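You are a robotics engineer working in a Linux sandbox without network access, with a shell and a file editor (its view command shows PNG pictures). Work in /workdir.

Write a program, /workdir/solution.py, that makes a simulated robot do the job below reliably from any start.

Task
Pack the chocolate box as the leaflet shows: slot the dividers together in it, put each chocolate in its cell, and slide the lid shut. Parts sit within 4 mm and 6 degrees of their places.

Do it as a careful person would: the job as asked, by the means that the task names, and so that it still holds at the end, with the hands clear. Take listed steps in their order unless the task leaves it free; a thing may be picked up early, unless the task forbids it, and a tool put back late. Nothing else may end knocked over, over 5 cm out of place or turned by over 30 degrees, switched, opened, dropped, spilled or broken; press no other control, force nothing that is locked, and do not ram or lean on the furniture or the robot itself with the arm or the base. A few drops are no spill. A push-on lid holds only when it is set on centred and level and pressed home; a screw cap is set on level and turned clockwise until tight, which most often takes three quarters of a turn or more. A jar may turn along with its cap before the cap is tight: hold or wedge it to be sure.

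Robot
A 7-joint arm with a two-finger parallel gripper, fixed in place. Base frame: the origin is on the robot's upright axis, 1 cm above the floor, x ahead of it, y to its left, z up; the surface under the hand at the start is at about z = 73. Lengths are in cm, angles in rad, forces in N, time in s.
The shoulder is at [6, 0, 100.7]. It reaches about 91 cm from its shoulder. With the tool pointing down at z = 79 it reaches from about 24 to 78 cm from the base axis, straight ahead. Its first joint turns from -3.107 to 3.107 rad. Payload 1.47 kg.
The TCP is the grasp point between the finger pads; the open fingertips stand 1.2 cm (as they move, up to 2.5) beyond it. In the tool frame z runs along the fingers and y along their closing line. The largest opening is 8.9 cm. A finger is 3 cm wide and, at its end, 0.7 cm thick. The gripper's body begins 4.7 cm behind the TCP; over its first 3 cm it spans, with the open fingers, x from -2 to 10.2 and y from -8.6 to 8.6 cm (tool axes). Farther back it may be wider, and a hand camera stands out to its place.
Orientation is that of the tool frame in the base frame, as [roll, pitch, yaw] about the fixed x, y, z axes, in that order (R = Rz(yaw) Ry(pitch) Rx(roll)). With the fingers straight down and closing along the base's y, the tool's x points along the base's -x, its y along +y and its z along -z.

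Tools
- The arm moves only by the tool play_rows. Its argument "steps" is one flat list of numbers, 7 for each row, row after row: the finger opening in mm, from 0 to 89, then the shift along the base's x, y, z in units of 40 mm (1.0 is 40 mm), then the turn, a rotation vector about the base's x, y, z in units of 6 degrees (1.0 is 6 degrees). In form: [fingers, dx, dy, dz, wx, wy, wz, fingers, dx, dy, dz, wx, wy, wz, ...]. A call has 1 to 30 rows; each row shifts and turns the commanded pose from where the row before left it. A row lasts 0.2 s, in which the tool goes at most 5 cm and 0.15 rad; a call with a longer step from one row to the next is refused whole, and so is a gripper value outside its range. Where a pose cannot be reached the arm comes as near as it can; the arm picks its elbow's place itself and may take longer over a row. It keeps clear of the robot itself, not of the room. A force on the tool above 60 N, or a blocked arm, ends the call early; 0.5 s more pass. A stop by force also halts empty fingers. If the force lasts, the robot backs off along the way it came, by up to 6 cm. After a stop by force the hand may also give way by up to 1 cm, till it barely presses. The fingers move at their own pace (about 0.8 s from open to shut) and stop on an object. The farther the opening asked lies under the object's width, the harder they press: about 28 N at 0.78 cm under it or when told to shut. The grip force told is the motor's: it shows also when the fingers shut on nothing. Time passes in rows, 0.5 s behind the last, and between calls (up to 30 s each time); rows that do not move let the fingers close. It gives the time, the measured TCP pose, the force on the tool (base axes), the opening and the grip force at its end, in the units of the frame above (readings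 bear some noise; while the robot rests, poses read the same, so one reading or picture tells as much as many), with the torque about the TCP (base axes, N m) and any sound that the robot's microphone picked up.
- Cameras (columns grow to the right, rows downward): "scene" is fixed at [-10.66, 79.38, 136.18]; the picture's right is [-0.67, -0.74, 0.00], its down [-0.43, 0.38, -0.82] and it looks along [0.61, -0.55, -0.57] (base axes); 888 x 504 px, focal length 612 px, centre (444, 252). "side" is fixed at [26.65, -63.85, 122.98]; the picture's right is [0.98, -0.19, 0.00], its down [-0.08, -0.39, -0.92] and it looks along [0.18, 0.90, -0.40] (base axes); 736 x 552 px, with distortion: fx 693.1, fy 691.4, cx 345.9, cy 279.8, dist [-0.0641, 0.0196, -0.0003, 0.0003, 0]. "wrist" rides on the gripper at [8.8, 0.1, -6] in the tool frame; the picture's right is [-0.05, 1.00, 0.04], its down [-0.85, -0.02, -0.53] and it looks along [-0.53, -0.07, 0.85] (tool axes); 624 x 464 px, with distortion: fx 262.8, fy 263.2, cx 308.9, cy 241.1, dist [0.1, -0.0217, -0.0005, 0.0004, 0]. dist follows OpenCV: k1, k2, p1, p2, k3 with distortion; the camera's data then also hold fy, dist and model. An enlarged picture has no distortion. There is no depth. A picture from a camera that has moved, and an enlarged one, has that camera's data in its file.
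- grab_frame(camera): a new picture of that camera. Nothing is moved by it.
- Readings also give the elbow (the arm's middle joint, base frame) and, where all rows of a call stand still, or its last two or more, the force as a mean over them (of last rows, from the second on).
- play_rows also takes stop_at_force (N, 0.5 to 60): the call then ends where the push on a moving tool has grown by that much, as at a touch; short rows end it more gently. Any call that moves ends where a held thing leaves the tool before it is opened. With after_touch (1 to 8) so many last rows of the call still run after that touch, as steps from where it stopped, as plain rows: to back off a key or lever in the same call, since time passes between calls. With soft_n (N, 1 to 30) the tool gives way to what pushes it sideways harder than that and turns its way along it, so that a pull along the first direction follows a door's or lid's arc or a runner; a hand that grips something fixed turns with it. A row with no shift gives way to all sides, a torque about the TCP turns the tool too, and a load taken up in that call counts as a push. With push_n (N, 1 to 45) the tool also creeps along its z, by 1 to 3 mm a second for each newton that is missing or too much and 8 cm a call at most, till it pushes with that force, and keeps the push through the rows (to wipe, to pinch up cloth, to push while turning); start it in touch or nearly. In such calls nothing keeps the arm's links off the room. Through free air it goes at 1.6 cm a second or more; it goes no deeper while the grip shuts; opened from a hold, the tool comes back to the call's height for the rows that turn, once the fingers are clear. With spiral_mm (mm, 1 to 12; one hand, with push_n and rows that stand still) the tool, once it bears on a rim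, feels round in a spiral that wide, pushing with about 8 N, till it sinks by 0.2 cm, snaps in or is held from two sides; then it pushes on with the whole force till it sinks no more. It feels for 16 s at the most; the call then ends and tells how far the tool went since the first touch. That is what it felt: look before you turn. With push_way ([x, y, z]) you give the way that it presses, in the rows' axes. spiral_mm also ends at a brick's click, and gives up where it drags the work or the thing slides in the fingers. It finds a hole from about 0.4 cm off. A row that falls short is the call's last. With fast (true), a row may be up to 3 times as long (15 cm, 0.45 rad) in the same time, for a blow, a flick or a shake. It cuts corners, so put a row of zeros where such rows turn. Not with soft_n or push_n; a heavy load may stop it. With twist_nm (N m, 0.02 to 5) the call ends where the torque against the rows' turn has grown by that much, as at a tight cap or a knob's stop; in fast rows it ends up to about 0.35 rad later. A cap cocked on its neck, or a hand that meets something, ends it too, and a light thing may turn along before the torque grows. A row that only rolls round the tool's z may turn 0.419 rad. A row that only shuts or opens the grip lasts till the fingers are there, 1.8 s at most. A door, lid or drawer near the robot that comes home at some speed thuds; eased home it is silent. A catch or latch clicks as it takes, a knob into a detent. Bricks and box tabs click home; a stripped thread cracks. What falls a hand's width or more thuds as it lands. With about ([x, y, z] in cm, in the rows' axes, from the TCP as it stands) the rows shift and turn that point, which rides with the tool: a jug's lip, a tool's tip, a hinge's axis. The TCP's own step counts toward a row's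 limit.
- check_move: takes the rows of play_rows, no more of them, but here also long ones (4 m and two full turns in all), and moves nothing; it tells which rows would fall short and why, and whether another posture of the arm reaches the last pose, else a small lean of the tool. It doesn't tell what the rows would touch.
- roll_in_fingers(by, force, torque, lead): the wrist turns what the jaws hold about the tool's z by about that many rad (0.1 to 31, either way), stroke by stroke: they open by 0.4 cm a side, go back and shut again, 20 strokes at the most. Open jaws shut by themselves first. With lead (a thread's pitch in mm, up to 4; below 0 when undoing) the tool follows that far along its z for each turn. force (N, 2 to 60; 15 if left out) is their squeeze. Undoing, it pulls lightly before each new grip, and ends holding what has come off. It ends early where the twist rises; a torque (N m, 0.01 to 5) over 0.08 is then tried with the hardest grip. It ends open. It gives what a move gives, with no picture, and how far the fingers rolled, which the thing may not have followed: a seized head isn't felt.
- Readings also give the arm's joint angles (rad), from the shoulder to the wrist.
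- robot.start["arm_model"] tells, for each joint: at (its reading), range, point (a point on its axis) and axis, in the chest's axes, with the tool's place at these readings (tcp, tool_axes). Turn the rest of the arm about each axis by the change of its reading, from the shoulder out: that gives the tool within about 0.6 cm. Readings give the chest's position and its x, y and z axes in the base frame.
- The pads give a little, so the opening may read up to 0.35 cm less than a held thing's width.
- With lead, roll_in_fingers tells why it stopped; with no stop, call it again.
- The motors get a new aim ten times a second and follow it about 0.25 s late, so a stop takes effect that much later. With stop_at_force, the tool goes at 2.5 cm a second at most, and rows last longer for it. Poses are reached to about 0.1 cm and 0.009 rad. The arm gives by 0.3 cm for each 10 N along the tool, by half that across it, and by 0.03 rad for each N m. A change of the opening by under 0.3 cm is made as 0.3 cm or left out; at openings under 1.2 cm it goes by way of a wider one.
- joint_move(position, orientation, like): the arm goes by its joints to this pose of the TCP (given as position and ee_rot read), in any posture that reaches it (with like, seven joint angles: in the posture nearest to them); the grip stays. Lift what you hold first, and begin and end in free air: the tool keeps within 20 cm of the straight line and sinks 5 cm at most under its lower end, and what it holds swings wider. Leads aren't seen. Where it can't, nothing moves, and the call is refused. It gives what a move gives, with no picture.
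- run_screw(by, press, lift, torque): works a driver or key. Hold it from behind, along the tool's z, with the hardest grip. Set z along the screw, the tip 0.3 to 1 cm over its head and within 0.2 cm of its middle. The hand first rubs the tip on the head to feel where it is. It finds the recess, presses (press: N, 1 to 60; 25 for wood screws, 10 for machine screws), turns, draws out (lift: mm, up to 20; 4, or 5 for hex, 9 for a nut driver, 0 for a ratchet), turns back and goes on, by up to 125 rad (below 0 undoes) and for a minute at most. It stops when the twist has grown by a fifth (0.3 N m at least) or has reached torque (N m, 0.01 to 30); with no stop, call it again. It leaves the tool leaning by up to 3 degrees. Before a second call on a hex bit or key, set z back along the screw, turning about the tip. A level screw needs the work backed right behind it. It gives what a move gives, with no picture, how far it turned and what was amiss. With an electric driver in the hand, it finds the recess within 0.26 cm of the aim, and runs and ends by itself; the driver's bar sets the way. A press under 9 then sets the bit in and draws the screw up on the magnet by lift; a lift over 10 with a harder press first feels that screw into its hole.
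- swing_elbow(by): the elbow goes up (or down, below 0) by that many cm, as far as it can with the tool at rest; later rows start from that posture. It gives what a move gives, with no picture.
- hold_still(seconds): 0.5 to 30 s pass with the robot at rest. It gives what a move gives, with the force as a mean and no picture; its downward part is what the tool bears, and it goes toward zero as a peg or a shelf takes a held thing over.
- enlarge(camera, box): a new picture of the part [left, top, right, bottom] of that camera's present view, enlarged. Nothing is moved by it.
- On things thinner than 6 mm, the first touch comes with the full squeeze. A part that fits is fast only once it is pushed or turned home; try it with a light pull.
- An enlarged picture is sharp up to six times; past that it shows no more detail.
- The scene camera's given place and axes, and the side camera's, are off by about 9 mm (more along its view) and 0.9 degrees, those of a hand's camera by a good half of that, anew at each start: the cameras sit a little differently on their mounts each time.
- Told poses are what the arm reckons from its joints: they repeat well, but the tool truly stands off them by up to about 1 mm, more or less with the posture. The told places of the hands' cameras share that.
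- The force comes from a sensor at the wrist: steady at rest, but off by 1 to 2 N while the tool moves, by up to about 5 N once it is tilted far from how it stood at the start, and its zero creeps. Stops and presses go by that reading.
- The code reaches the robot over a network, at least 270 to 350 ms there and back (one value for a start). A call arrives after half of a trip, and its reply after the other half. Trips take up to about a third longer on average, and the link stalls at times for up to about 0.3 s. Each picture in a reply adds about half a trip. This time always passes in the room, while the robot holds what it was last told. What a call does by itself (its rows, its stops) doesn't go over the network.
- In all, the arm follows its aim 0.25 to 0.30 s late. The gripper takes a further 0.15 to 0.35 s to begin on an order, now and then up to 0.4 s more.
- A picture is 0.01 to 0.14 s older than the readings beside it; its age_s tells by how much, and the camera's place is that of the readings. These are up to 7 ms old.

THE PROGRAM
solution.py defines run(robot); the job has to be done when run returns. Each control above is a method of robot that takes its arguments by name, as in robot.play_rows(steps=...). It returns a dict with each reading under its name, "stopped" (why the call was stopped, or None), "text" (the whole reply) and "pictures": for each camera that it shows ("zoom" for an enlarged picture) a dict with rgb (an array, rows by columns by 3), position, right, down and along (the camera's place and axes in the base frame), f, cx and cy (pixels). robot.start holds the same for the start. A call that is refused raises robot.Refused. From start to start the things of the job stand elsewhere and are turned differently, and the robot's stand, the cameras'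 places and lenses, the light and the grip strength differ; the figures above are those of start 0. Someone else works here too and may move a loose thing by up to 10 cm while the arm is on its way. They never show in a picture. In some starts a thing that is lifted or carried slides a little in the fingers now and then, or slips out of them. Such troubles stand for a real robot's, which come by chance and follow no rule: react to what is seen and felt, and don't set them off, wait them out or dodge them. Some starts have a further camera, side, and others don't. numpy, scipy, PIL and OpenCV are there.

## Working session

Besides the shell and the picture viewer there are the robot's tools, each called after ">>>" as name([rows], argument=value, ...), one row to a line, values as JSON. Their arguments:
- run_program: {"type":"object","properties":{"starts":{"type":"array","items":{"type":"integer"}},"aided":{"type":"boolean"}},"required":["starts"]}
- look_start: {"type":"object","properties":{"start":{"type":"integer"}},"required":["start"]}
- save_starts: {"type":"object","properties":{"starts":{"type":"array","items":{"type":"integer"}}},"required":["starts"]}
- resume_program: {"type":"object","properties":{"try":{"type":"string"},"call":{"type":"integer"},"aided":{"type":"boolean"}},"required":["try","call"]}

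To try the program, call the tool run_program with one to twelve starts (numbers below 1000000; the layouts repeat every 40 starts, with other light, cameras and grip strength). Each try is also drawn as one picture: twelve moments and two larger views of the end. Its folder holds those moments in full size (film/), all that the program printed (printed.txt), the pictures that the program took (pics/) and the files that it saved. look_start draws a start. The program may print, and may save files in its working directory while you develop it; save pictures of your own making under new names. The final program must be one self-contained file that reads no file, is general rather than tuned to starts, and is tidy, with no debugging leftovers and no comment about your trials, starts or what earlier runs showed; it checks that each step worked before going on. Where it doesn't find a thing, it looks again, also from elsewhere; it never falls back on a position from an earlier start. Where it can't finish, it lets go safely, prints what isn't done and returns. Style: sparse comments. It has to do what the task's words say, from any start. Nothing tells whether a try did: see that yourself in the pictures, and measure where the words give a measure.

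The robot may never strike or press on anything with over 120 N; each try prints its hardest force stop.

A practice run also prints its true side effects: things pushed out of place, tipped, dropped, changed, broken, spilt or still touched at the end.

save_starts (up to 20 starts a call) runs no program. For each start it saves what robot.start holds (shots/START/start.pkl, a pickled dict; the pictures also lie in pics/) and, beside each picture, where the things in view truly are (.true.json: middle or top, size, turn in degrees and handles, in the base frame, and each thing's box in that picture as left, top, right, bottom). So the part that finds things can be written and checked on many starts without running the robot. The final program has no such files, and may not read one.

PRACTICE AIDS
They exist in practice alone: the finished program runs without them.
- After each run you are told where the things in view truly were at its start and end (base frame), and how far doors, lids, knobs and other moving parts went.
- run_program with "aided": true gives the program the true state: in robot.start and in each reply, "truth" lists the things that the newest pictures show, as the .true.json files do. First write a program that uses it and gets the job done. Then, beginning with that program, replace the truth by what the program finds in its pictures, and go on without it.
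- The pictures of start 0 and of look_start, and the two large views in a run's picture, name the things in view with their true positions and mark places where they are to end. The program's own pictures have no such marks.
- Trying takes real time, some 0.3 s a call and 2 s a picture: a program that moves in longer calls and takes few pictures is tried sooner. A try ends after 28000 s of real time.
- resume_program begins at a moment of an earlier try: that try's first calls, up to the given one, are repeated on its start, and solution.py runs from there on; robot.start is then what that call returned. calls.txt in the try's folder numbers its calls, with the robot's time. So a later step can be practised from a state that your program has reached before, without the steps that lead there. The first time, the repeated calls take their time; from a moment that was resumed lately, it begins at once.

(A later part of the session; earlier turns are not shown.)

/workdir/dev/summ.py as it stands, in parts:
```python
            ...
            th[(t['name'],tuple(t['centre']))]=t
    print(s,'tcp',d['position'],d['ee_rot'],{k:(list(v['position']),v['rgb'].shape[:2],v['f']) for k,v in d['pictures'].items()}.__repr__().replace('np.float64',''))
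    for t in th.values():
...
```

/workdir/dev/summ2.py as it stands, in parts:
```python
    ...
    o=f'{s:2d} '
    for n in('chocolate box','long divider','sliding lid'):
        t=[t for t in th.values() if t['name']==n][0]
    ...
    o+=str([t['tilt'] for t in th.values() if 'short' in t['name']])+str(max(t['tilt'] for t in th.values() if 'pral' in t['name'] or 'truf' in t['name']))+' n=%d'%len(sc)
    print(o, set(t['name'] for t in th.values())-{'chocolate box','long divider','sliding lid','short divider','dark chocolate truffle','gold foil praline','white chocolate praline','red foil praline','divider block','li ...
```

View /workdir/viz/m.png

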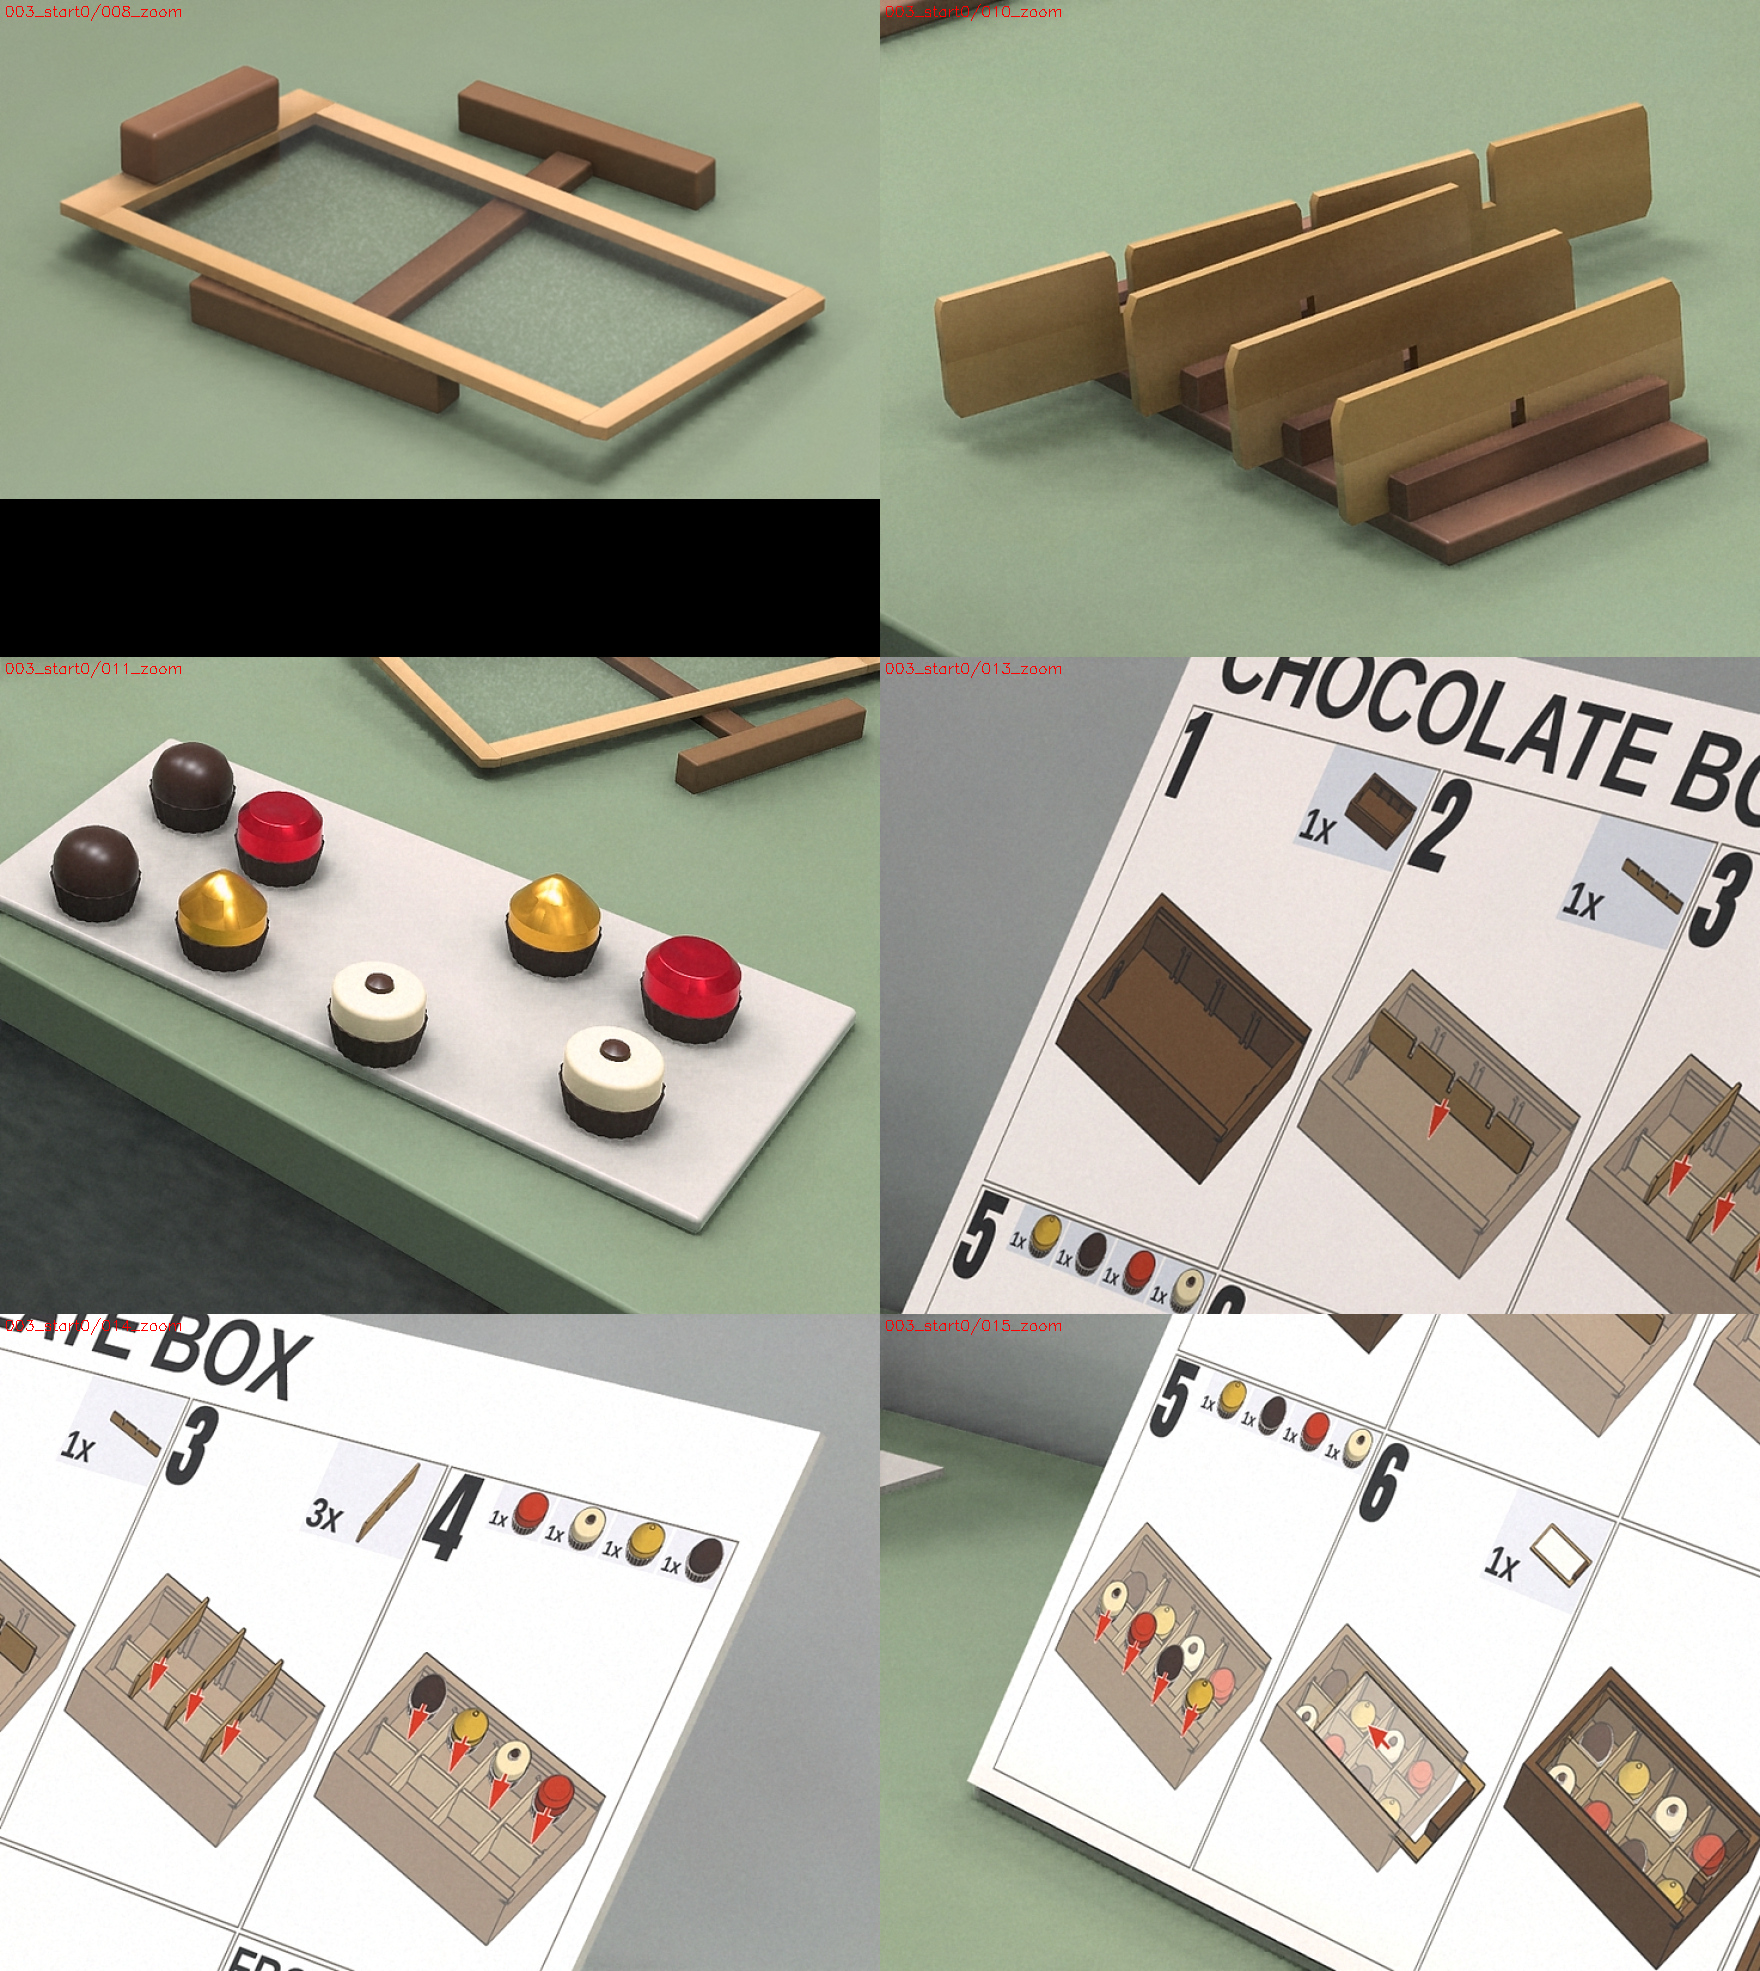

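View /workdir/runs/003_start0/film.png

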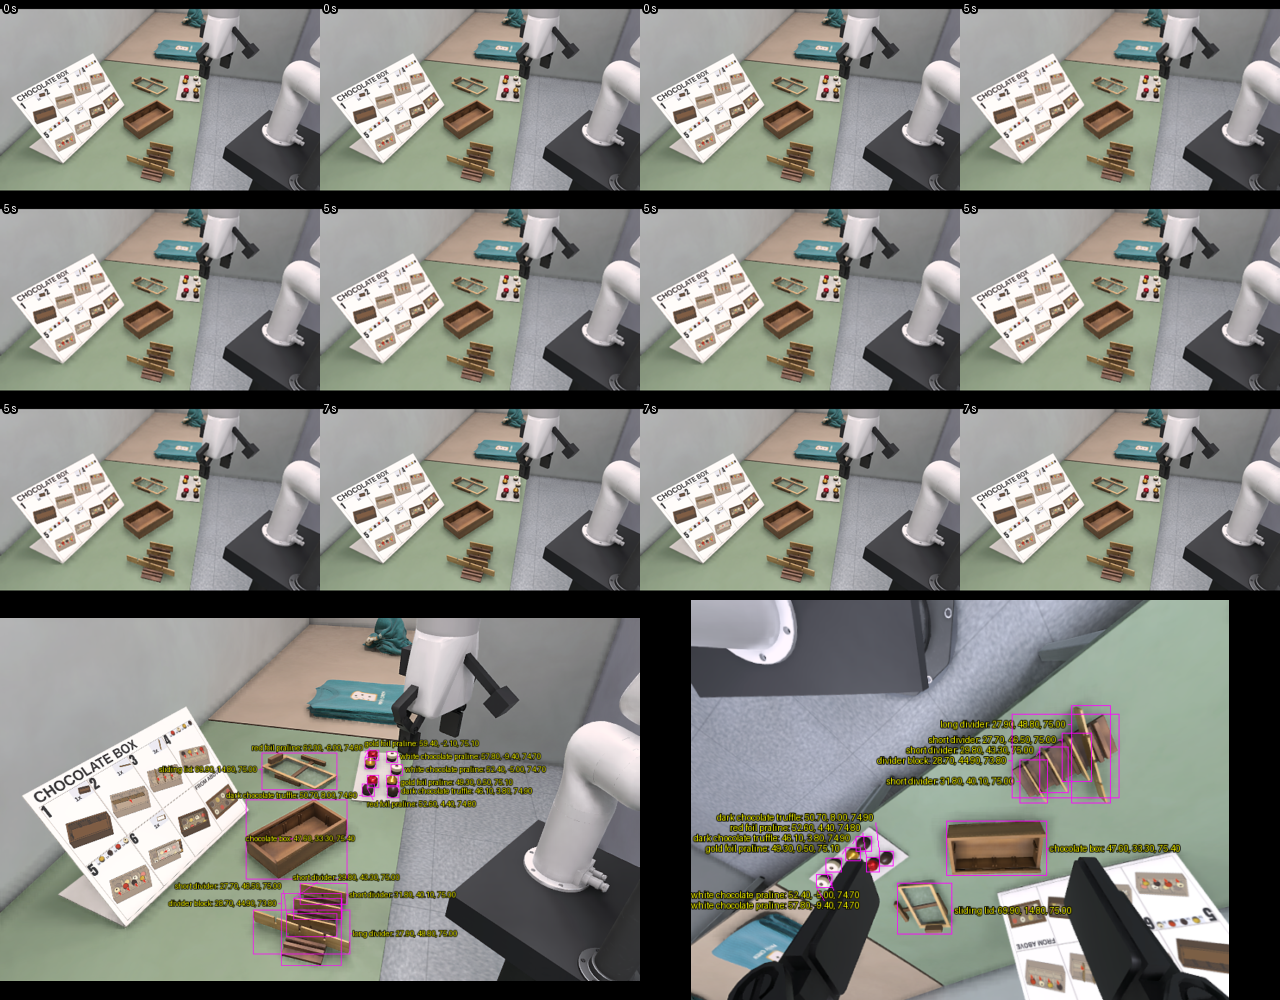

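```bash
cd /workdir; cat > dev/common.py <<'E'
import json,pickle,numpy as np,glob,cv2,os
def truth(s):
    th={}
    for f in sorted(glob.glob(f'/workdir/shots/{s}/pics/*.true.json')):
        for t in json.load(open(f))['things']:
            th[(t['name'],tuple(t['centre']))]=t
    return list(th.values())
def start(s): return pickle.load(open(f'/workdir/shots/{s}/start.pkl','rb'))
def named(th,n): return [t for t in th if t['name']==n]
def loadpic(p):
    p=p.replace('.png','')
    d=json.load(open(p+'.json')); d={k:(np.array(v,float) if isinstance(v,list) else v) for k,v in d.items()}
    d['rgb']=cv2.imread(p+'.png')[:,:,::-1].copy(); return d
E
cat > dev/summ3.py <<'E'
from common import *
def u(y): return np.array([np.cos(np.radians(y)),np.sin(np.radians(y))])
sh=np.array([6,0])
ims=[]
for s in range(40):
    th=truth(s); d=start(s)
    sh=np.array(d['arm_model']['point'][0][:2])+d['chest position'][:2]
    b=named(th,'chocolate box')[0]; l=named(th,'sliding lid')[0]; L=named(th,'long divider')[0]; S=named(th,'short divider')
    h=np.array(l['centre'][:2])+u(l['yaw'])*(l['size'][0]/2-0.9)
    rad=np.degrees(np.arctan2(*(h-sh)[::-1]))
    e=np.array(b['centre'][:2])+u(b['yaw'])*28
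    D=[L]+S; gaps=[]
    for i,a in enumerate(D):
        g=99
        for j,c in enumerate(D):
            if i==j or (i>0 and j==0): continue
            pa=np.array(a['centre'][:2])+np.linspace(-1.5,1.5,7)[:,None]*u(a['yaw']); pc=np.array(c['centre'][:2])+np.linspace(-.5,.5,100)[:,None]*u(c['yaw'])*c['size'][0]
            g=min(g,np.linalg.norm(pa[:,None]-pc[None],axis=2).min())
        gaps.append(round(float(g),1))
    C=np.array([t['centre'][:2] for t in th if 'pral' in t['name'] or 'truf' in t['name']])
    dd=np.linalg.norm(C[:,None]-C[None],axis=2)+np.eye(len(C))*99
    print(s,'sh',sh,d['chest position'][2],'handle r %.0f relyaw %.0f'%(np.linalg.norm(h-sh),(l['yaw']-rad+180)%360-180),'entry r %.0f'%np.linalg.norm(e-sh),'long r %.0f'%np.linalg.norm(L['centre'][:2]-sh),'gaps',gaps,'choc min %.1f rmax %.0f'%(dd.min(),np.linalg.norm(C-sh,axis=1).max()),'side' in d['pictures'])
    im=np.full((330,390,3),255,np.uint8)
    def P(p): return (int((p[0]+20)*3.2),int(330-(p[1]+15)*3.2))
    cv2.circle(im,P(sh),int(72*3.2),(200,200,200))
    for t in th:
        c=np.array(t['centre'][:2]); a=u(t['yaw'])*t['size'][0]/2; bb=u(t['yaw']+90)*t['size'][1]/2
        col={'chocolate box':(0,0,200),'sliding lid':(200,0,0)}.get(t['name'],(0,0,0))
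        cv2.polylines(im,[np.array([P(c+a+bb),P(c+a-bb),P(c-a-bb),P(c-a+bb)])],True,col)
    cv2.circle(im,P(h),3,(200,0,0),-1); cv2.line(im,P(b['centre']),P(e),(0,0,200)); cv2.putText(im,str(s),(5,320),0,.7,(0,0,0)); cv2.rectangle(im,(0,0),(389,329),(0,0,0))
    ims.append(im)
cv2.imwrite('viz/m.png',np.vstack([np.hstack(ims[i:i+5]) for i in range(0,20,5)]))
cv2.imwrite('viz/m2.png',np.vstack([np.hstack(ims[i:i+5]) for i in range(20,40,5)]))
E
PYTHONPATH=dev python3 dev/summ3.py
cat > solution.py <<'E'
import numpy as np, time
from scipy.spatial.transform import Rotation as Rot
def run(robot):
    def go(rows,**k):
        t=time.time()
        r=robot.play_rows(steps=[float(x) for x in np.ravel(rows)],**k)
        print('real %.2f'%(time.time()-t),list(r.get('pictures',{})),r['text'].replace('\n',' | '))
        return r
    print([k for k in robot.start])
    r=go([[89,0.5,0,0,0,0,0]]*4)
    print(list(r))
    go([[89,0,0,0,0,0,0]]*2)
    go([[89,0,0,0,0,0,0]]*2)
    go([[89,0.01,0,0,0,0,0]])
    go([[89,0.01,0,0,0,0,0]])
    go([[89,0.01,0,0,0,0,0]])
    go([[89,0,0,0,0,0,0.05]])
    go([[89,0,0,0,0.05,0,0]])
    go([[89,0,0,0,-0.05,0,0]])
    go([[89,0,0,-1,0,0,1]]*4)
    go([[89,0,0,0,0,0,0]]*2)
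    for rows in ([[89,10,0,0,0,0,0]],[[89,14,0,0,0,0,0]],[[89,0,0,0,0,0,20]],[[89,0,0,0,0,0,-20]],[[89,0,0,0,0,0,-50]]):
        r=robot.check_move(steps=[float(x) for x in np.ravel(rows)]); print(rows,r)
    def zoom(cam,r):
        c=robot.start['pictures'][cam]; d=np.array(r['position'])+[0,0,3]-c['position']
        u=c['cx']+c['f']*(d@c['right'])/(d@c['along']); v=c['cy']+c['f']*(d@c['down'])/(d@c['along'])
        robot.enlarge(camera=cam,box=[int(u-60),int(v-45),int(u+60),int(v+45)])
    r=go([[89,0.3,-1,0,0,0,-1]]*19)
    for o in (89,40,27,12,0):
        r=go([[o,0,0,0,0,0,0]])
        c=robot.start['pictures']['side']; d=np.array(r['position'])+[0,0,3]-c['position']
        u=c['cx']+c['f']*(d@c['right'])/(d@c['along']); v=c['cy']+c['f']*(d@c['down'])/(d@c['along'])
        print(u,v)
        if o==89:
            r=go([[89,0,1,0.2,0,0,0]]*9)
        zoom('side',r)
        robot.grab_frame(camera='wrist')
E
sed -i 's/r=go(\[\[89,0.3,-1,0,0,0,-1\]\]\*19)/r=go([[89,0.1,-0.4,0.05,0,0,-1]]*19)/; /if o==89:/,+1d' solution.py
```

```text
Traceback (most recent call last):
  File "/workdir/dev/summ3.py", line 1, in <module>
    from common import *
  File "/workdir/dev/common.py", line 1, in <module>
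    import json,pickle,numpy as np,glob,cv2,os
ModuleNotFoundError: No module named 'cv2'
```

>>> run_program(starts=[0], aided=true)

```text
start 0: the program ran to its end; ended at 33 s after 32 calls; force stops 0; side effects: none; picture: runs/004_start0/film.png
truly, at the start (base frame, cm): chocolate box middle [47.6, 33.3, 75.4], turned 92.0 degrees; long divider middle [27.9, 48.8, 75.0], turned 26.0 degrees; short divider middle [27.7, 46.5, 75.0], turned -147.0 degrees; short divider middle [29.8, 43.3, 75.0], turned -147.0 degrees; short divider middle [31.8, 40.1, 75.0], turned -147.0 degrees; dark chocolate truffle middle [46.1, 3.8, 74.9], turned 101.0 degrees; gold foil praline middle [49.3, 0.5, 75.1], turned -51.0 degrees; white chocolate praline middle [52.4, -5.0, 74.7], turned -31.0 degrees; red foil praline middle [52.6, 4.4, 74.8], turned 17.0 degrees; white chocolate praline middle [57.8, -9.4, 74.7], turned 179.0 degrees; red foil praline middle [62.0, -6.0, 74.8], turned -158.0 degrees; dark chocolate truffle middle [50.7, 8.0, 74.9], turned -112.0 degrees; gold foil praline middle [59.4, -2.1, 75.1], turned -102.0 degrees; sliding lid middle [69.9, 14.8, 75.0], turned 11.0 degrees; divider block middle [28.7, 44.9, 73.8], turned -57.0 degrees
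truly, at the end (base frame, cm): chocolate box middle [47.6, 33.3, 75.4], turned 92.0 degrees; long divider middle [27.9, 48.8, 75.0], turned 26.0 degrees; short divider middle [27.7, 46.5, 75.0], turned -147.0 degrees; short divider middle [29.8, 43.3, 75.0], turned -147.0 degrees; short divider middle [31.8, 40.1, 75.0], turned -147.0 degrees; dark chocolate truffle middle [46.1, 3.8, 74.9], turned 101.0 degrees; gold foil praline middle [49.3, 0.5, 75.1], turned -51.0 degrees; white chocolate praline middle [52.4, -5.0, 74.7], turned -31.0 degrees; red foil praline middle [52.6, 4.4, 74.8], turned 17.0 degrees; white chocolate praline middle [57.8, -9.4, 74.7], turned 179.0 degrees; red foil praline middle [62.0, -6.0, 74.8], turned -158.0 degrees; dark chocolate truffle middle [50.7, 8.0, 74.9], turned -112.0 degrees; gold foil praline middle [59.4, -2.1, 75.1], turned -102.0 degrees; sliding lid middle [69.9, 14.8, 75.0], turned 11.0 degrees; chocolate platter middle [54.8, -0.5, 73.3], turned -51.0 degrees; lid rest middle [70.8, 13.5, 73.7], turned -75.0 degrees
0.2, 0.0] | mean force: [-0.03, -0.14, -0.02] | torque: [0.03, -0.02, -0.01] | opening: 8.87 | finger_force: 0.0 | joint angles: [0.309, -0.565, -0.326, 2.567, -0.188, 1.124, -1.463] | elbow: [-4.41, -5.11, 128.11] | joints allow a turn about the tool's z of: [5.934, -2.618] | chest position: [0.0, 0.01, 100.71] | chest axes: [[1.0, 0.0, 0.0], [0.0, 1.0, 0.0], [0.0, 0.0, 1.0]]
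328.3084406607604 251.98174019980726
real 0.94 [] time: 24.0 | position: [37.22, -1.73, 95.45] | ee_rot: [-3.14, -0.003, 1.574] | force: [-0.1, -0.2, 0.0] | mean force: [-0.01, -0.11, 0.01] | torque: [0.03, -0.01, -0.01] | opening: 3.97 | finger_force: 0.0 | joint angles: [0.309, -0.565, -0.326, 2.567, -0.188, 1.124, -1.463] | elbow: [-4.41, -5.11, 128.11] | joints allow a turn about the tool's z of: [5.934, -2.618] | chest position: [0.0, 0.01, 100.71] | chest axes: [[1.0, 0.0, 0.0], [0.0, 1.0, 0.0], [0.0, 0.0, 1.0]]
328.30948192637675 252.077443585991
real 0.89 [] time: 26.5 | position: [37.22, -1.73, 95.46] | ee_rot: [-3.14, -0.003, 1.574] | force: [-0.1, -0.1, 0.0] | mean force: [0.02, -0.1, 0.01] | torque: [0.02, -0.01, -0.01] | opening: 2.64 | finger_force: 0.2 | joint angles: [0.309, -0.565, -0.326, 2.567, -0.188, 1.124, -1.463] | elbow: [-4.41, -5.11, 128.11] | joints allow a turn about the tool's z of: [5.934, -2.618] | chest position: [0.0, 0.01, 100.71] | chest axes: [[1.0, 0.0, 0.0], [0.0, 1.0, 0.0], [0.0, 0.0, 1.0]]
328.3084406607604 251.98174019980726
real 0.98 [] time: 29.4 | position: [37.22, -1.73, 95.46] | ee_rot: [-3.14, -0.003, 1.574] | force: [0.1, -0.2, 0.0] | mean force: [0.04, -0.06, 0.0] | torque: [0.03, 0.01, -0.01] | opening: 1.16 | finger_force: 0.0 | joint angles: [0.309, -0.565, -0.326, 2.567, -0.188, 1.124, -1.463] | elbow: [-4.41, -5.11, 128.11] | joints allow a turn about the tool's z of: [5.934, -2.618] | chest position: [0.0, 0.01, 100.71] | chest axes: [[1.0, 0.0, 0.0], [0.0, 1.0, 0.0], [0.0, 0.0, 1.0]]
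328.3084406607604 251.98174019980726
real 0.89 [] time: 31.7 | position: [37.22, -1.73, 95.46] | ee_rot: [-3.14, -0.003, 1.574] | force: [0.1, 0.0, 0.0] | mean force: [0.02, -0.07, 0.0] | torque: [0.0, 0.01, -0.01] | opening: 0.0 | finger_force: 22.8 | joint angles: [0.309, -0.565, -0.326, 2.567, -0.188, 1.124, -1.463] | elbow: [-4.41, -5.11, 128.11] | joints allow a turn about the tool's z of: [5.934, -2.618] | chest position: [0.0, 0.01, 100.71] | chest axes: [[1.0, 0.0, 0.0], [0.0, 1.0, 0.0], [0.0, 0.0, 1.0]]
328.3084406607604 251.98174019980726
```

```bash
cd /workdir; python3 dev/summ3.py; sed 's/| chest position.*//; s/| elbow[^|]*//' runs/004_start0/printed.txt | head -22 | cut -c1-700; ls runs/004_start0/pics/*.png
```

```text
0 sh [6.   0.01] 100.71 handle r 74 relyaw -2 entry r 74 long r 53 gaps [1.6, 3.8, 3.8, 3.8] choc min 4.1 rmax 56 True
1 sh [5.98 0.  ] 100.71 handle r 72 relyaw 84 entry r 89 long r 69 gaps [5.3, 5.0, 3.3, 3.0] choc min 4.1 rmax 61 True
2 sh [6.01 0.  ] 100.71 handle r 81 relyaw -70 entry r 83 long r 77 gaps [7.5, 2.0, 1.9, 5.5] choc min 4.9 rmax 64 True
3 sh [6.01 0.01] 100.71 handle r 72 relyaw -62 entry r 35 long r 71 gaps [5.2, 4.7, 2.2, 2.2] choc min 4.5 rmax 54 True
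4 sh [5.99 0.  ] 100.7 handle r 76 relyaw 4 entry r 87 long r 61 gaps [3.8, 3.1, 2.6, 2.6] choc min 4.1 rmax 58 True
5 sh [5.99 0.  ] 100.69 handle r 60 relyaw -78 entry r 73 long r 72 gaps [7.6, 2.5, 2.1, 2.1] choc min 4.2 rmax 49 True
6 sh [6. 0.] 100.7 handle r 81 relyaw 81 entry r 64 long r 71 gaps [1.5, 3.8, 3.7, 3.7] choc min 4.3 rmax 68 True
7 sh [ 6.02 -0.02] 100.7 handle r 79 relyaw -66 entry r 39 long r 73 gaps [2.4, 2.2, 2.2, 2.3] choc min 3.9 rmax 61 True
8 sh [6.01 0.01] 100.7 handle r 68 relyaw -110 entry r 79 long r 71 gaps [2.0, 2.4, 2.4, 6.6] choc min 4.2 rmax 55 True
9 sh [6. 0.] 100.71 handle r 66 relyaw -107 entry r 73 long r 65 gaps [4.3, 1.9, 1.9, 3.7] choc min 4.2 rmax 57 True
10 sh [ 6.   -0.01] 100.68 handle r 74 relyaw -76 entry r 44 long r 64 gaps [6.1, 3.8, 2.2, 2.2] choc min 5.2 rmax 60 True
11 sh [5.99 0.  ] 100.69 handle r 70 relyaw 116 entry r 86 long r 67 gaps [3.0, 1.9, 1.9, 2.0] choc min 4.2 rmax 63 True
12 sh [ 6.02 -0.01] 100.69 handle r 65 relyaw -87 entry r 41 long r 73 gaps [4.9, 1.9, 1.9, 5.3] choc min 4.5 rmax 54 True
13 sh [5.99 0.01] 100.71 handle r 35 relyaw 123 entry r 24 long r 65 gaps [7.4, 2.2, 1.9, 4.8] choc min 4.5 rmax 66 True
14 sh [ 6.   -0.01] 100.69 handle r 52 relyaw -14 entry r 27 long r 66 gaps [5.2, 3.4, 3.4, 3.5] choc min 4.4 rmax 76 True
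15 sh [ 6.01 -0.01] 100.69 handle r 61 relyaw -43 entry r 77 long r 65 gaps [5.3, 3.8, 3.7, 3.7] choc min 4.3 rmax 49 True
16 sh [ 5.99 -0.01] 100.7 handle r 58 relyaw -176 entry r 73 long r 62 gaps [1.4, 3.6, 3.6, 5.1] choc min 4.1 rmax 56 True
17 sh [ 6.01 -0.01] 100.7 handle r 37 relyaw -155 entry r 27 long r 67 gaps [4.7, 3.5, 3.5, 3.5] choc min 4.9 rmax 66 True
18 sh [5.98 0.  ] 100.7 handle r 60 relyaw -78 entry r 74 long r 54 gaps [0.7, 3.0, 2.9, 3.0] choc min 4.1 rmax 43 True
19 sh [ 5.99 -0.01] 100.72 handle r 73 relyaw -61 entry r 40 long r 59 gaps [2.1, 4.9, 2.1, 2.1] choc min 4.5 rmax 54 True
20 sh [6. 0.] 100.7 handle r 91 relyaw -24 entry r 49 long r 75 gaps [5.4, 3.8, 3.8, 3.8] choc min 4.4 rmax 66 True
21 sh [ 6.   -0.01] 100.71 handle r 72 relyaw -23 entry r 75 long r 70 gaps [0.7, 3.0, 3.0, 5.9] choc min 4.1 rmax 54 True
22 sh [5.97 0.  ] 100.71 handle r 54 relyaw -178 entry r 60 long r 47 gaps [1.8, 1.7, 2.0, 5.3] choc min 4.9 rmax 48 True
23 sh [6.02 0.  ] 100.7 handle r 75 relyaw -86 entry r 70 long r 68 gaps [1.8, 3.8, 2.0, 1.9] choc min 4.2 rmax 63 True
24 sh [5.99 0.01] 100.68 handle r 70 relyaw -74 entry r 37 long r 75 gaps [3.8, 1.8, 1.8, 2.3] choc min 4.3 rmax 61 True
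25 sh [6.   0.01] 100.71 handle r 72 relyaw -87 entry r 80 long r 70 gaps [8.6, 3.2, 2.1, 2.0] choc min 4.3 rmax 59 True
26 sh [5.97 0.  ] 100.69 handle r 76 relyaw -92 entry r 87 long r 78 gaps [4.9, 4.0, 3.1, 3.1] choc min 5.0 rmax 62 True
27 sh [6.01 0.  ] 100.7 handle r 67 relyaw 160 entry r 42 long r 74 gaps [3.3, 1.8, 1.8, 3.5] choc min 4.2 rmax 62 True
28 sh [6. 0.] 100.7 handle r 64 relyaw -59 entry r 83 long r 53 gaps [2.7, 3.1, 2.2, 2.1] choc min 4.1 rmax 49 True
29 sh [6. 0.] 100.69 handle r 64 relyaw -80 entry r 60 long r 61 gaps [5.5, 3.8, 3.7, 3.7] choc min 4.3 rmax 53 True
30 sh [6. 0.] 100.7 handle r 75 relyaw -2 entry r 74 long r 56 gaps [2.9, 2.3, 2.3, 3.8] choc min 4.2 rmax 55 True
31 sh [6. 0.] 100.69 handle r 55 relyaw 94 entry r 46 long r 62 gaps [2.6, 1.9, 1.9, 6.0] choc min 3.9 rmax 51 True
32 sh [6. 0.] 100.7 handle r 66 relyaw -75 entry r 69 long r 56 gaps [5.0, 7.1, 3.3, 3.2] choc min 4.2 rmax 54 True
33 sh [6.01 0.  ] 100.68 handle r 66 relyaw -83 entry r 77 long r 73 gaps [7.2, 2.3, 2.3, 3.7] choc min 4.8 rmax 56 True
34 sh [5.99 0.01] 100.69 handle r 58 relyaw 95 entry r 27 long r 57 gaps [5.1, 3.6, 3.6, 3.6] choc min 4.0 rmax 56 True
35 sh [6.   0.01] 100.69 handle r 79 relyaw 41 entry r 79 long r 68 gaps [6.1, 2.1, 2.0, 2.3] choc min 4.1 rmax 45 True
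36 sh [5.99 0.  ] 100.68 handle r 65 relyaw -51 entry r 58 long r 73 gaps [3.5, 5.3, 3.6, 3.6] choc min 4.7 rmax 49 True
37 sh [ 6.02 -0.01] 100.71 handle r 47 relyaw -126 entry r 32 long r 62 gaps [3.1, 6.2, 3.8, 3.5] choc min 4.0 rmax 48 True
38 sh [6. 0.] 100.72 handle r 69 relyaw -89 entry r 36 long r 68 gaps [2.1, 2.3, 2.3, 5.1] choc min 4.4 rmax 58 True
39 sh [ 6.01 -0.01] 100.69 handle r 61 relyaw -147 entry r 74 long r 70 gaps [3.7, 3.3, 2.2, 2.2] choc min 3.9 rmax 57 True
['stopped', 'text', 'time', 'position', 'ee_rot', 'force', 'torque', 'opening', 'finger_force', 'joint angles', 'elbow', 'chest position', 'chest axes', 'truth', 'pictures', 'arm_model']
real 0.80 [] time: 1.5 | position: [29.59, 28.68, 107.63] | ee_rot: [-3.142, -0.002, 3.14] | force: [0.0, 0.0, 0.1] | torque: [0.01, 0.0, 0.0] | opening: 8.87 | finger_force: 0.0 | joint angles: [1.028, -0.367, -0.12, 2.089, -0.042, 1.417, -2.218] | joints allow a turn about the tool's z of: [5.585, -0.873] 
['stopped', 'text', 'time', 'position', 'ee_rot', 'force', 'torque', 'opening', 'finger_force', 'joint angles', 'elbow', "joints allow a turn about the tool's z of", 'chest position', 'chest axes', 'truth', 'pictures']
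real 0.64 [] time: 2.8 | position: [29.52, 28.65, 107.62] | ee_rot: [-3.142, 0.0, 3.142] | force: [-0.2, -0.1, -0.1] | mean force: [-0.08, -0.07, 0.02] | torque: [0.02, -0.02, 0.0] | opening: 8.87 | finger_force: 0.2 | joint angles: [1.03, -0.368, -0.119, 2.091, -0.042, 1.417, -2.217] | joints allow a turn about the tool's z of: [5.585, -0.873] 
real 0.66 [] time: 4.1 | position: [29.53, 28.65, 107.62] | ee_rot: [-3.142, 0.0, 3.142] | force: [0.0, 0.0, 0.0] | mean force: [-0.07, -0.08, 0.0] | torque: [0.01, 0.0, 0.0] | opening: 8.87 | finger_force: 0.0 | joint angles: [1.03, -0.368, -0.119, 2.091, -0.042, 1.417, -2.217] | joints allow a turn about the tool's z of: [5.585, -0.873] 
real 0.54 [] time: 5.1 | position: [29.53, 28.65, 107.62] | ee_rot: [-3.142, 0.0, 3.142] | force: [-0.2, 0.1, 0.0] | torque: [0.0, -0.02, 0.0] | opening: 8.87 | finger_force: 0.1 | joint angles: [1.03, -0.368, -0.119, 2.091, -0.042, 1.417, -2.217] | joints allow a turn about the tool's z of: [5.585, -0.873] 
real 0.77 [] time: 6.2 | position: [29.53, 28.65, 107.62] | ee_rot: [-3.142, 0.0, 3.142] | force: [-0.1, -0.1, 0.1] | torque: [0.03, -0.01, 0.0] | opening: 8.87 | finger_force: 0.1 | joint angles: [1.03, -0.368, -0.119, 2.091, -0.042, 1.417, -2.217] | joints allow a turn about the tool's z of: [5.585, -0.873] 
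real 0.59 [] time: 7.3 | position: [29.64, 28.67, 107.62] | ee_rot: [-3.142, 0.0, 3.142] | force: [-0.1, 0.0, -0.2] | torque: [0.02, -0.01, -0.01] | opening: 8.87 | finger_force: 0.1 | joint angles: [1.028, -0.365, -0.12, 2.087, -0.044, 1.417, -2.218] | joints allow a turn about the tool's z of: [5.585, -0.873] 
real 0.58 [] time: 8.4 | position: [29.63, 28.67, 107.61] | ee_rot: [-3.142, 0.0, 3.142] | force: [0.0, 0.0, 0.1] | torque: [0.01, 0.01, -0.01] | opening: 8.87 | finger_force: 0.1 | joint angles: [1.028, -0.365, -0.12, 2.089, -0.044, 1.415, -2.218] | joints allow a turn about the tool's z of: [5.585, -0.873] 
real 0.56 [] time: 9.5 | position: [29.63, 28.67, 107.61] | ee_rot: [-3.142, 0.0, 3.142] | force: [-0.1, 0.0, 0.0] | torque: [0.02, 0.0, -0.01] | opening: 8.87 | finger_force: 0.1 | joint angles: [1.028, -0.365, -0.12, 2.089, -0.044, 1.417, -2.218] | joints allow a turn about the tool's z of: [5.585, -0.873] 
real 0.59 [] time: 10.5 | position: [29.63, 28.67, 107.61] | ee_rot: [-3.142, 0.0, 3.142] | force: [0.0, 0.0, 0.0] | torque: [0.0, 0.01, -0.01] | opening: 8.87 | finger_force: 0.1 | joint angles: [1.028, -0.365, -0.12, 2.089, -0.044, 1.415, -2.218] | joints allow a turn about the tool's z of: [5.585, -0.873] 
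real 1.06 [] time: 12.2 | position: [29.59, 28.67, 91.6] | ee_rot: [-3.138, 0.0, -2.716] | force: [0.0, -0.1, -0.1] | torque: [0.03, -0.02, -0.01] | opening: 8.87 | finger_force: 0.1 | joint angles: [1.075, -0.271, -0.185, 2.47, -0.065, 0.939, -2.632] | joints allow a turn about the tool's z of: [5.934, -0.524] 
real 0.68 [] time: 13.5 | position: [29.57, 28.67, 91.61] | ee_rot: [-3.14, 0.002, -2.717] | force: [-0.3, -0.1, 0.1] | mean force: [-0.17, -0.07, 0.02] | torque: [0.03, -0.04, -0.01] | opening: 8.87 | finger_force: 0.0 | joint angles: [1.075, -0.272, -0.183, 2.471, -0.065, 0.937, -2.63] | joints allow a turn about the tool's z of: [5.934, -0.524] 
[[89, 10, 0, 0, 0, 0, 0]] {'stopped': None, 'text': 'every row is in reach', 'every row is in reach': '', 'truth': [{'name': 'chocolate box', 'centre': [47.6, 33.3, 75.4], 'size': [19.5, 10.7, 4.7], 'yaw': 92.0, 'tilt': 0, 'foot_top_z': [73.0, 77.7]}, {'name': 'long divider', 'centre': [27.9, 48.8, 75.0], 'size': [17.8, 0.3, 2.8], 'yaw': 26.0, 'tilt': 0, 'foot_top_z': [73.6, 76.4]}, {'name': 'short divider', 'centre': [27.7, 46.5, 75.0], 'size': [9.0, 0.3, 2.8], 'yaw': -147.0, 'tilt': 0, 'foot_top_z': [73.6, 76.4]}, {'name': 'short divider', 'centre': [29.8, 43.3, 75.0], 'size': [9.0, 0.3, 2.8], 'yaw': -147.0, 'tilt': 0, 'foot_top_z': [73.6, 76.4]}, {'name': 'short divider', 'centre': [31.8,
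[[89, 14, 0, 0, 0, 0, 0]] {'stopped': None, 'text': 'would fall short: row 1 (row 1: joint 7 at its end (1 is at the shoulder); short by 15.2 cm and 0.0 rad; no clear posture reaches the last pose from here)', 'would fall short': 'row 1 (row 1: joint 7 at its end (1 is at the shoulder); short by 15.2 cm and 0.0 rad; no clear posture reaches the last pose from here)', 'truth': [{'name': 'chocolate box', 'centre': [47.6, 33.3, 75.4], 'size': [19.5, 10.7, 4.7], 'yaw': 92.0, 'tilt': 0, 'foot_top_z': [73.0, 77.7]}, {'name': 'long divider', 'centre': [27.9, 48.8, 75.0], 'size': [17.8, 0.3, 2.8], 'yaw': 26.0, 'tilt': 0, 'foot_top_z': [73.6, 76.4]}, {'name': 'short divider', 'centre': [27.7, 46.5, 7
[[89, 0, 0, 0, 0, 0, 20]] {'stopped': None, 'text': 'would fall short: row 1 (row 1: joint 2, 7 at its end (1 is at the shoulder); short by 0.2 cm and 0.646 rad; another posture of the arm reaches the last pose)', 'would fall short': 'row 1 (row 1: joint 2, 7 at its end (1 is at the shoulder); short by 0.2 cm and 0.646 rad; another posture of the arm reaches the last pose)', 'truth': [{'name': 'chocolate box', 'centre': [47.6, 33.3, 75.4], 'size': [19.5, 10.7, 4.7], 'yaw': 92.0, 'tilt': 0, 'foot_top_z': [73.0, 77.7]}, {'name': 'long divider', 'centre': [27.9, 48.8, 75.0], 'size': [17.8, 0.3, 2.8], 'yaw': 26.0, 'tilt': 0, 'foot_top_z': [73.6, 76.4]}, {'name': 'short divider', 'centre': [27.7,
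[[89, 0, 0, 0, 0, 0, -20]] {'stopped': None, 'text': 'every row is in reach', 'every row is in reach': '', 'truth': [{'name': 'chocolate box', 'centre': [47.6, 33.3, 75.4], 'size': [19.5, 10.7, 4.7], 'yaw': 92.0, 'tilt': 0, 'foot_top_z': [73.0, 77.7]}, {'name': 'long divider', 'centre': [27.9, 48.8, 75.0], 'size': [17.8, 0.3, 2.8], 'yaw': 26.0, 'tilt': 0, 'foot_top_z': [73.6, 76.4]}, {'name': 'short divider', 'centre': [27.7, 46.5, 75.0], 'size': [9.0, 0.3, 2.8], 'yaw': -147.0, 'tilt': 0, 'foot_top_z': [73.6, 76.4]}, {'name': 'short divider', 'centre': [29.8, 43.3, 75.0], 'size': [9.0, 0.3, 2.8], 'yaw': -147.0, 'tilt': 0, 'foot_top_z': [73.6, 76.4]}, {'name': 'short divider', 'centre': [31.8
[[89, 0, 0, 0, 0, 0, -50]] {'stopped': None, 'text': 'every row is in reach', 'every row is in reach': '', 'truth': [{'name': 'chocolate box', 'centre': [47.6, 33.3, 75.4], 'size': [19.5, 10.7, 4.7], 'yaw': 92.0, 'tilt': 0, 'foot_top_z': [73.0, 77.7]}, {'name': 'long divider', 'centre': [27.9, 48.8, 75.0], 'size': [17.8, 0.3, 2.8], 'yaw': 26.0, 'tilt': 0, 'foot_top_z': [73.6, 76.4]}, {'name': 'short divider', 'centre': [27.7, 46.5, 75.0], 'size': [9.0, 0.3, 2.8], 'yaw': -147.0, 'tilt': 0, 'foot_top_z': [73.6, 76.4]}, {'name': 'short divider', 'centre': [29.8, 43.3, 75.0], 'size': [9.0, 0.3, 2.8], 'yaw': -147.0, 'tilt': 0, 'foot_top_z': [73.6, 76.4]}, {'name': 'short divider', 'centre': [31.8
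real 2.43 [] time: 20.1 | position: [37.21, -1.82, 95.42] | ee_rot: [-3.14, -0.005, 1.572] | force: [0.2, 0.0, -0.1] | torque: [0.0, 0.03, -0.01] | opening: 8.87 | finger_force: 0.0 | joint angles: [0.307, -0.564, -0.328, 2.566, -0.187, 1.124, -1.463] | joints allow a turn about the tool's z of: [5.934, -2.618] 
real 0.81 [] time: 21.3 | position: [37.22, -1.73, 95.46] | ee_rot: [-3.14, -0.003, 1.574] | force: [-0.1, -0.2, 0.0] | mean force: [-0.03, -0.14, -0.02] | torque: [0.03, -0.02, -0.01] | opening: 8.87 | finger_force: 0.0 | joint angles: [0.309, -0.565, -0.326, 2.567, -0.188, 1.124, -1.463] | joints allow a turn about the tool's z of: [5.934, -2.618] 
328.3084406607604 251.98174019980726
real 0.94 [] time: 24.0 | position: [37.22, -1.73, 95.45] | ee_rot: [-3.14, -0.003, 1.574] | force: [-0.1, -0.2, 0.0] | mean force: [-0.01, -0.11, 0.01] | torque: [0.03, -0.01, -0.01] | opening: 3.97 | finger_force: 0.0 | joint angles: [0.309, -0.565, -0.326, 2.567, -0.188, 1.124, -1.463] | joints allow a turn about the tool's z of: [5.934, -2.618] 
runs/004_start0/pics/000_scene.png
runs/004_start0/pics/000_side.png
runs/004_start0/pics/000_wrist.png
runs/004_start0/pics/022_zoom.png
runs/004_start0/pics/023_wrist.png
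runs/004_start0/pics/025_zoom.png
runs/004_start0/pics/026_wrist.png
runs/004_start0/pics/029_zoom.png
runs/004_start0/pics/030_wrist.png
runs/004_start0/pics/032_zoom.png
runs/004_start0/pics/033_wrist.png
runs/004_start0/pics/036_zoom.png
runs/004_start0/pics/037_wrist.png
```

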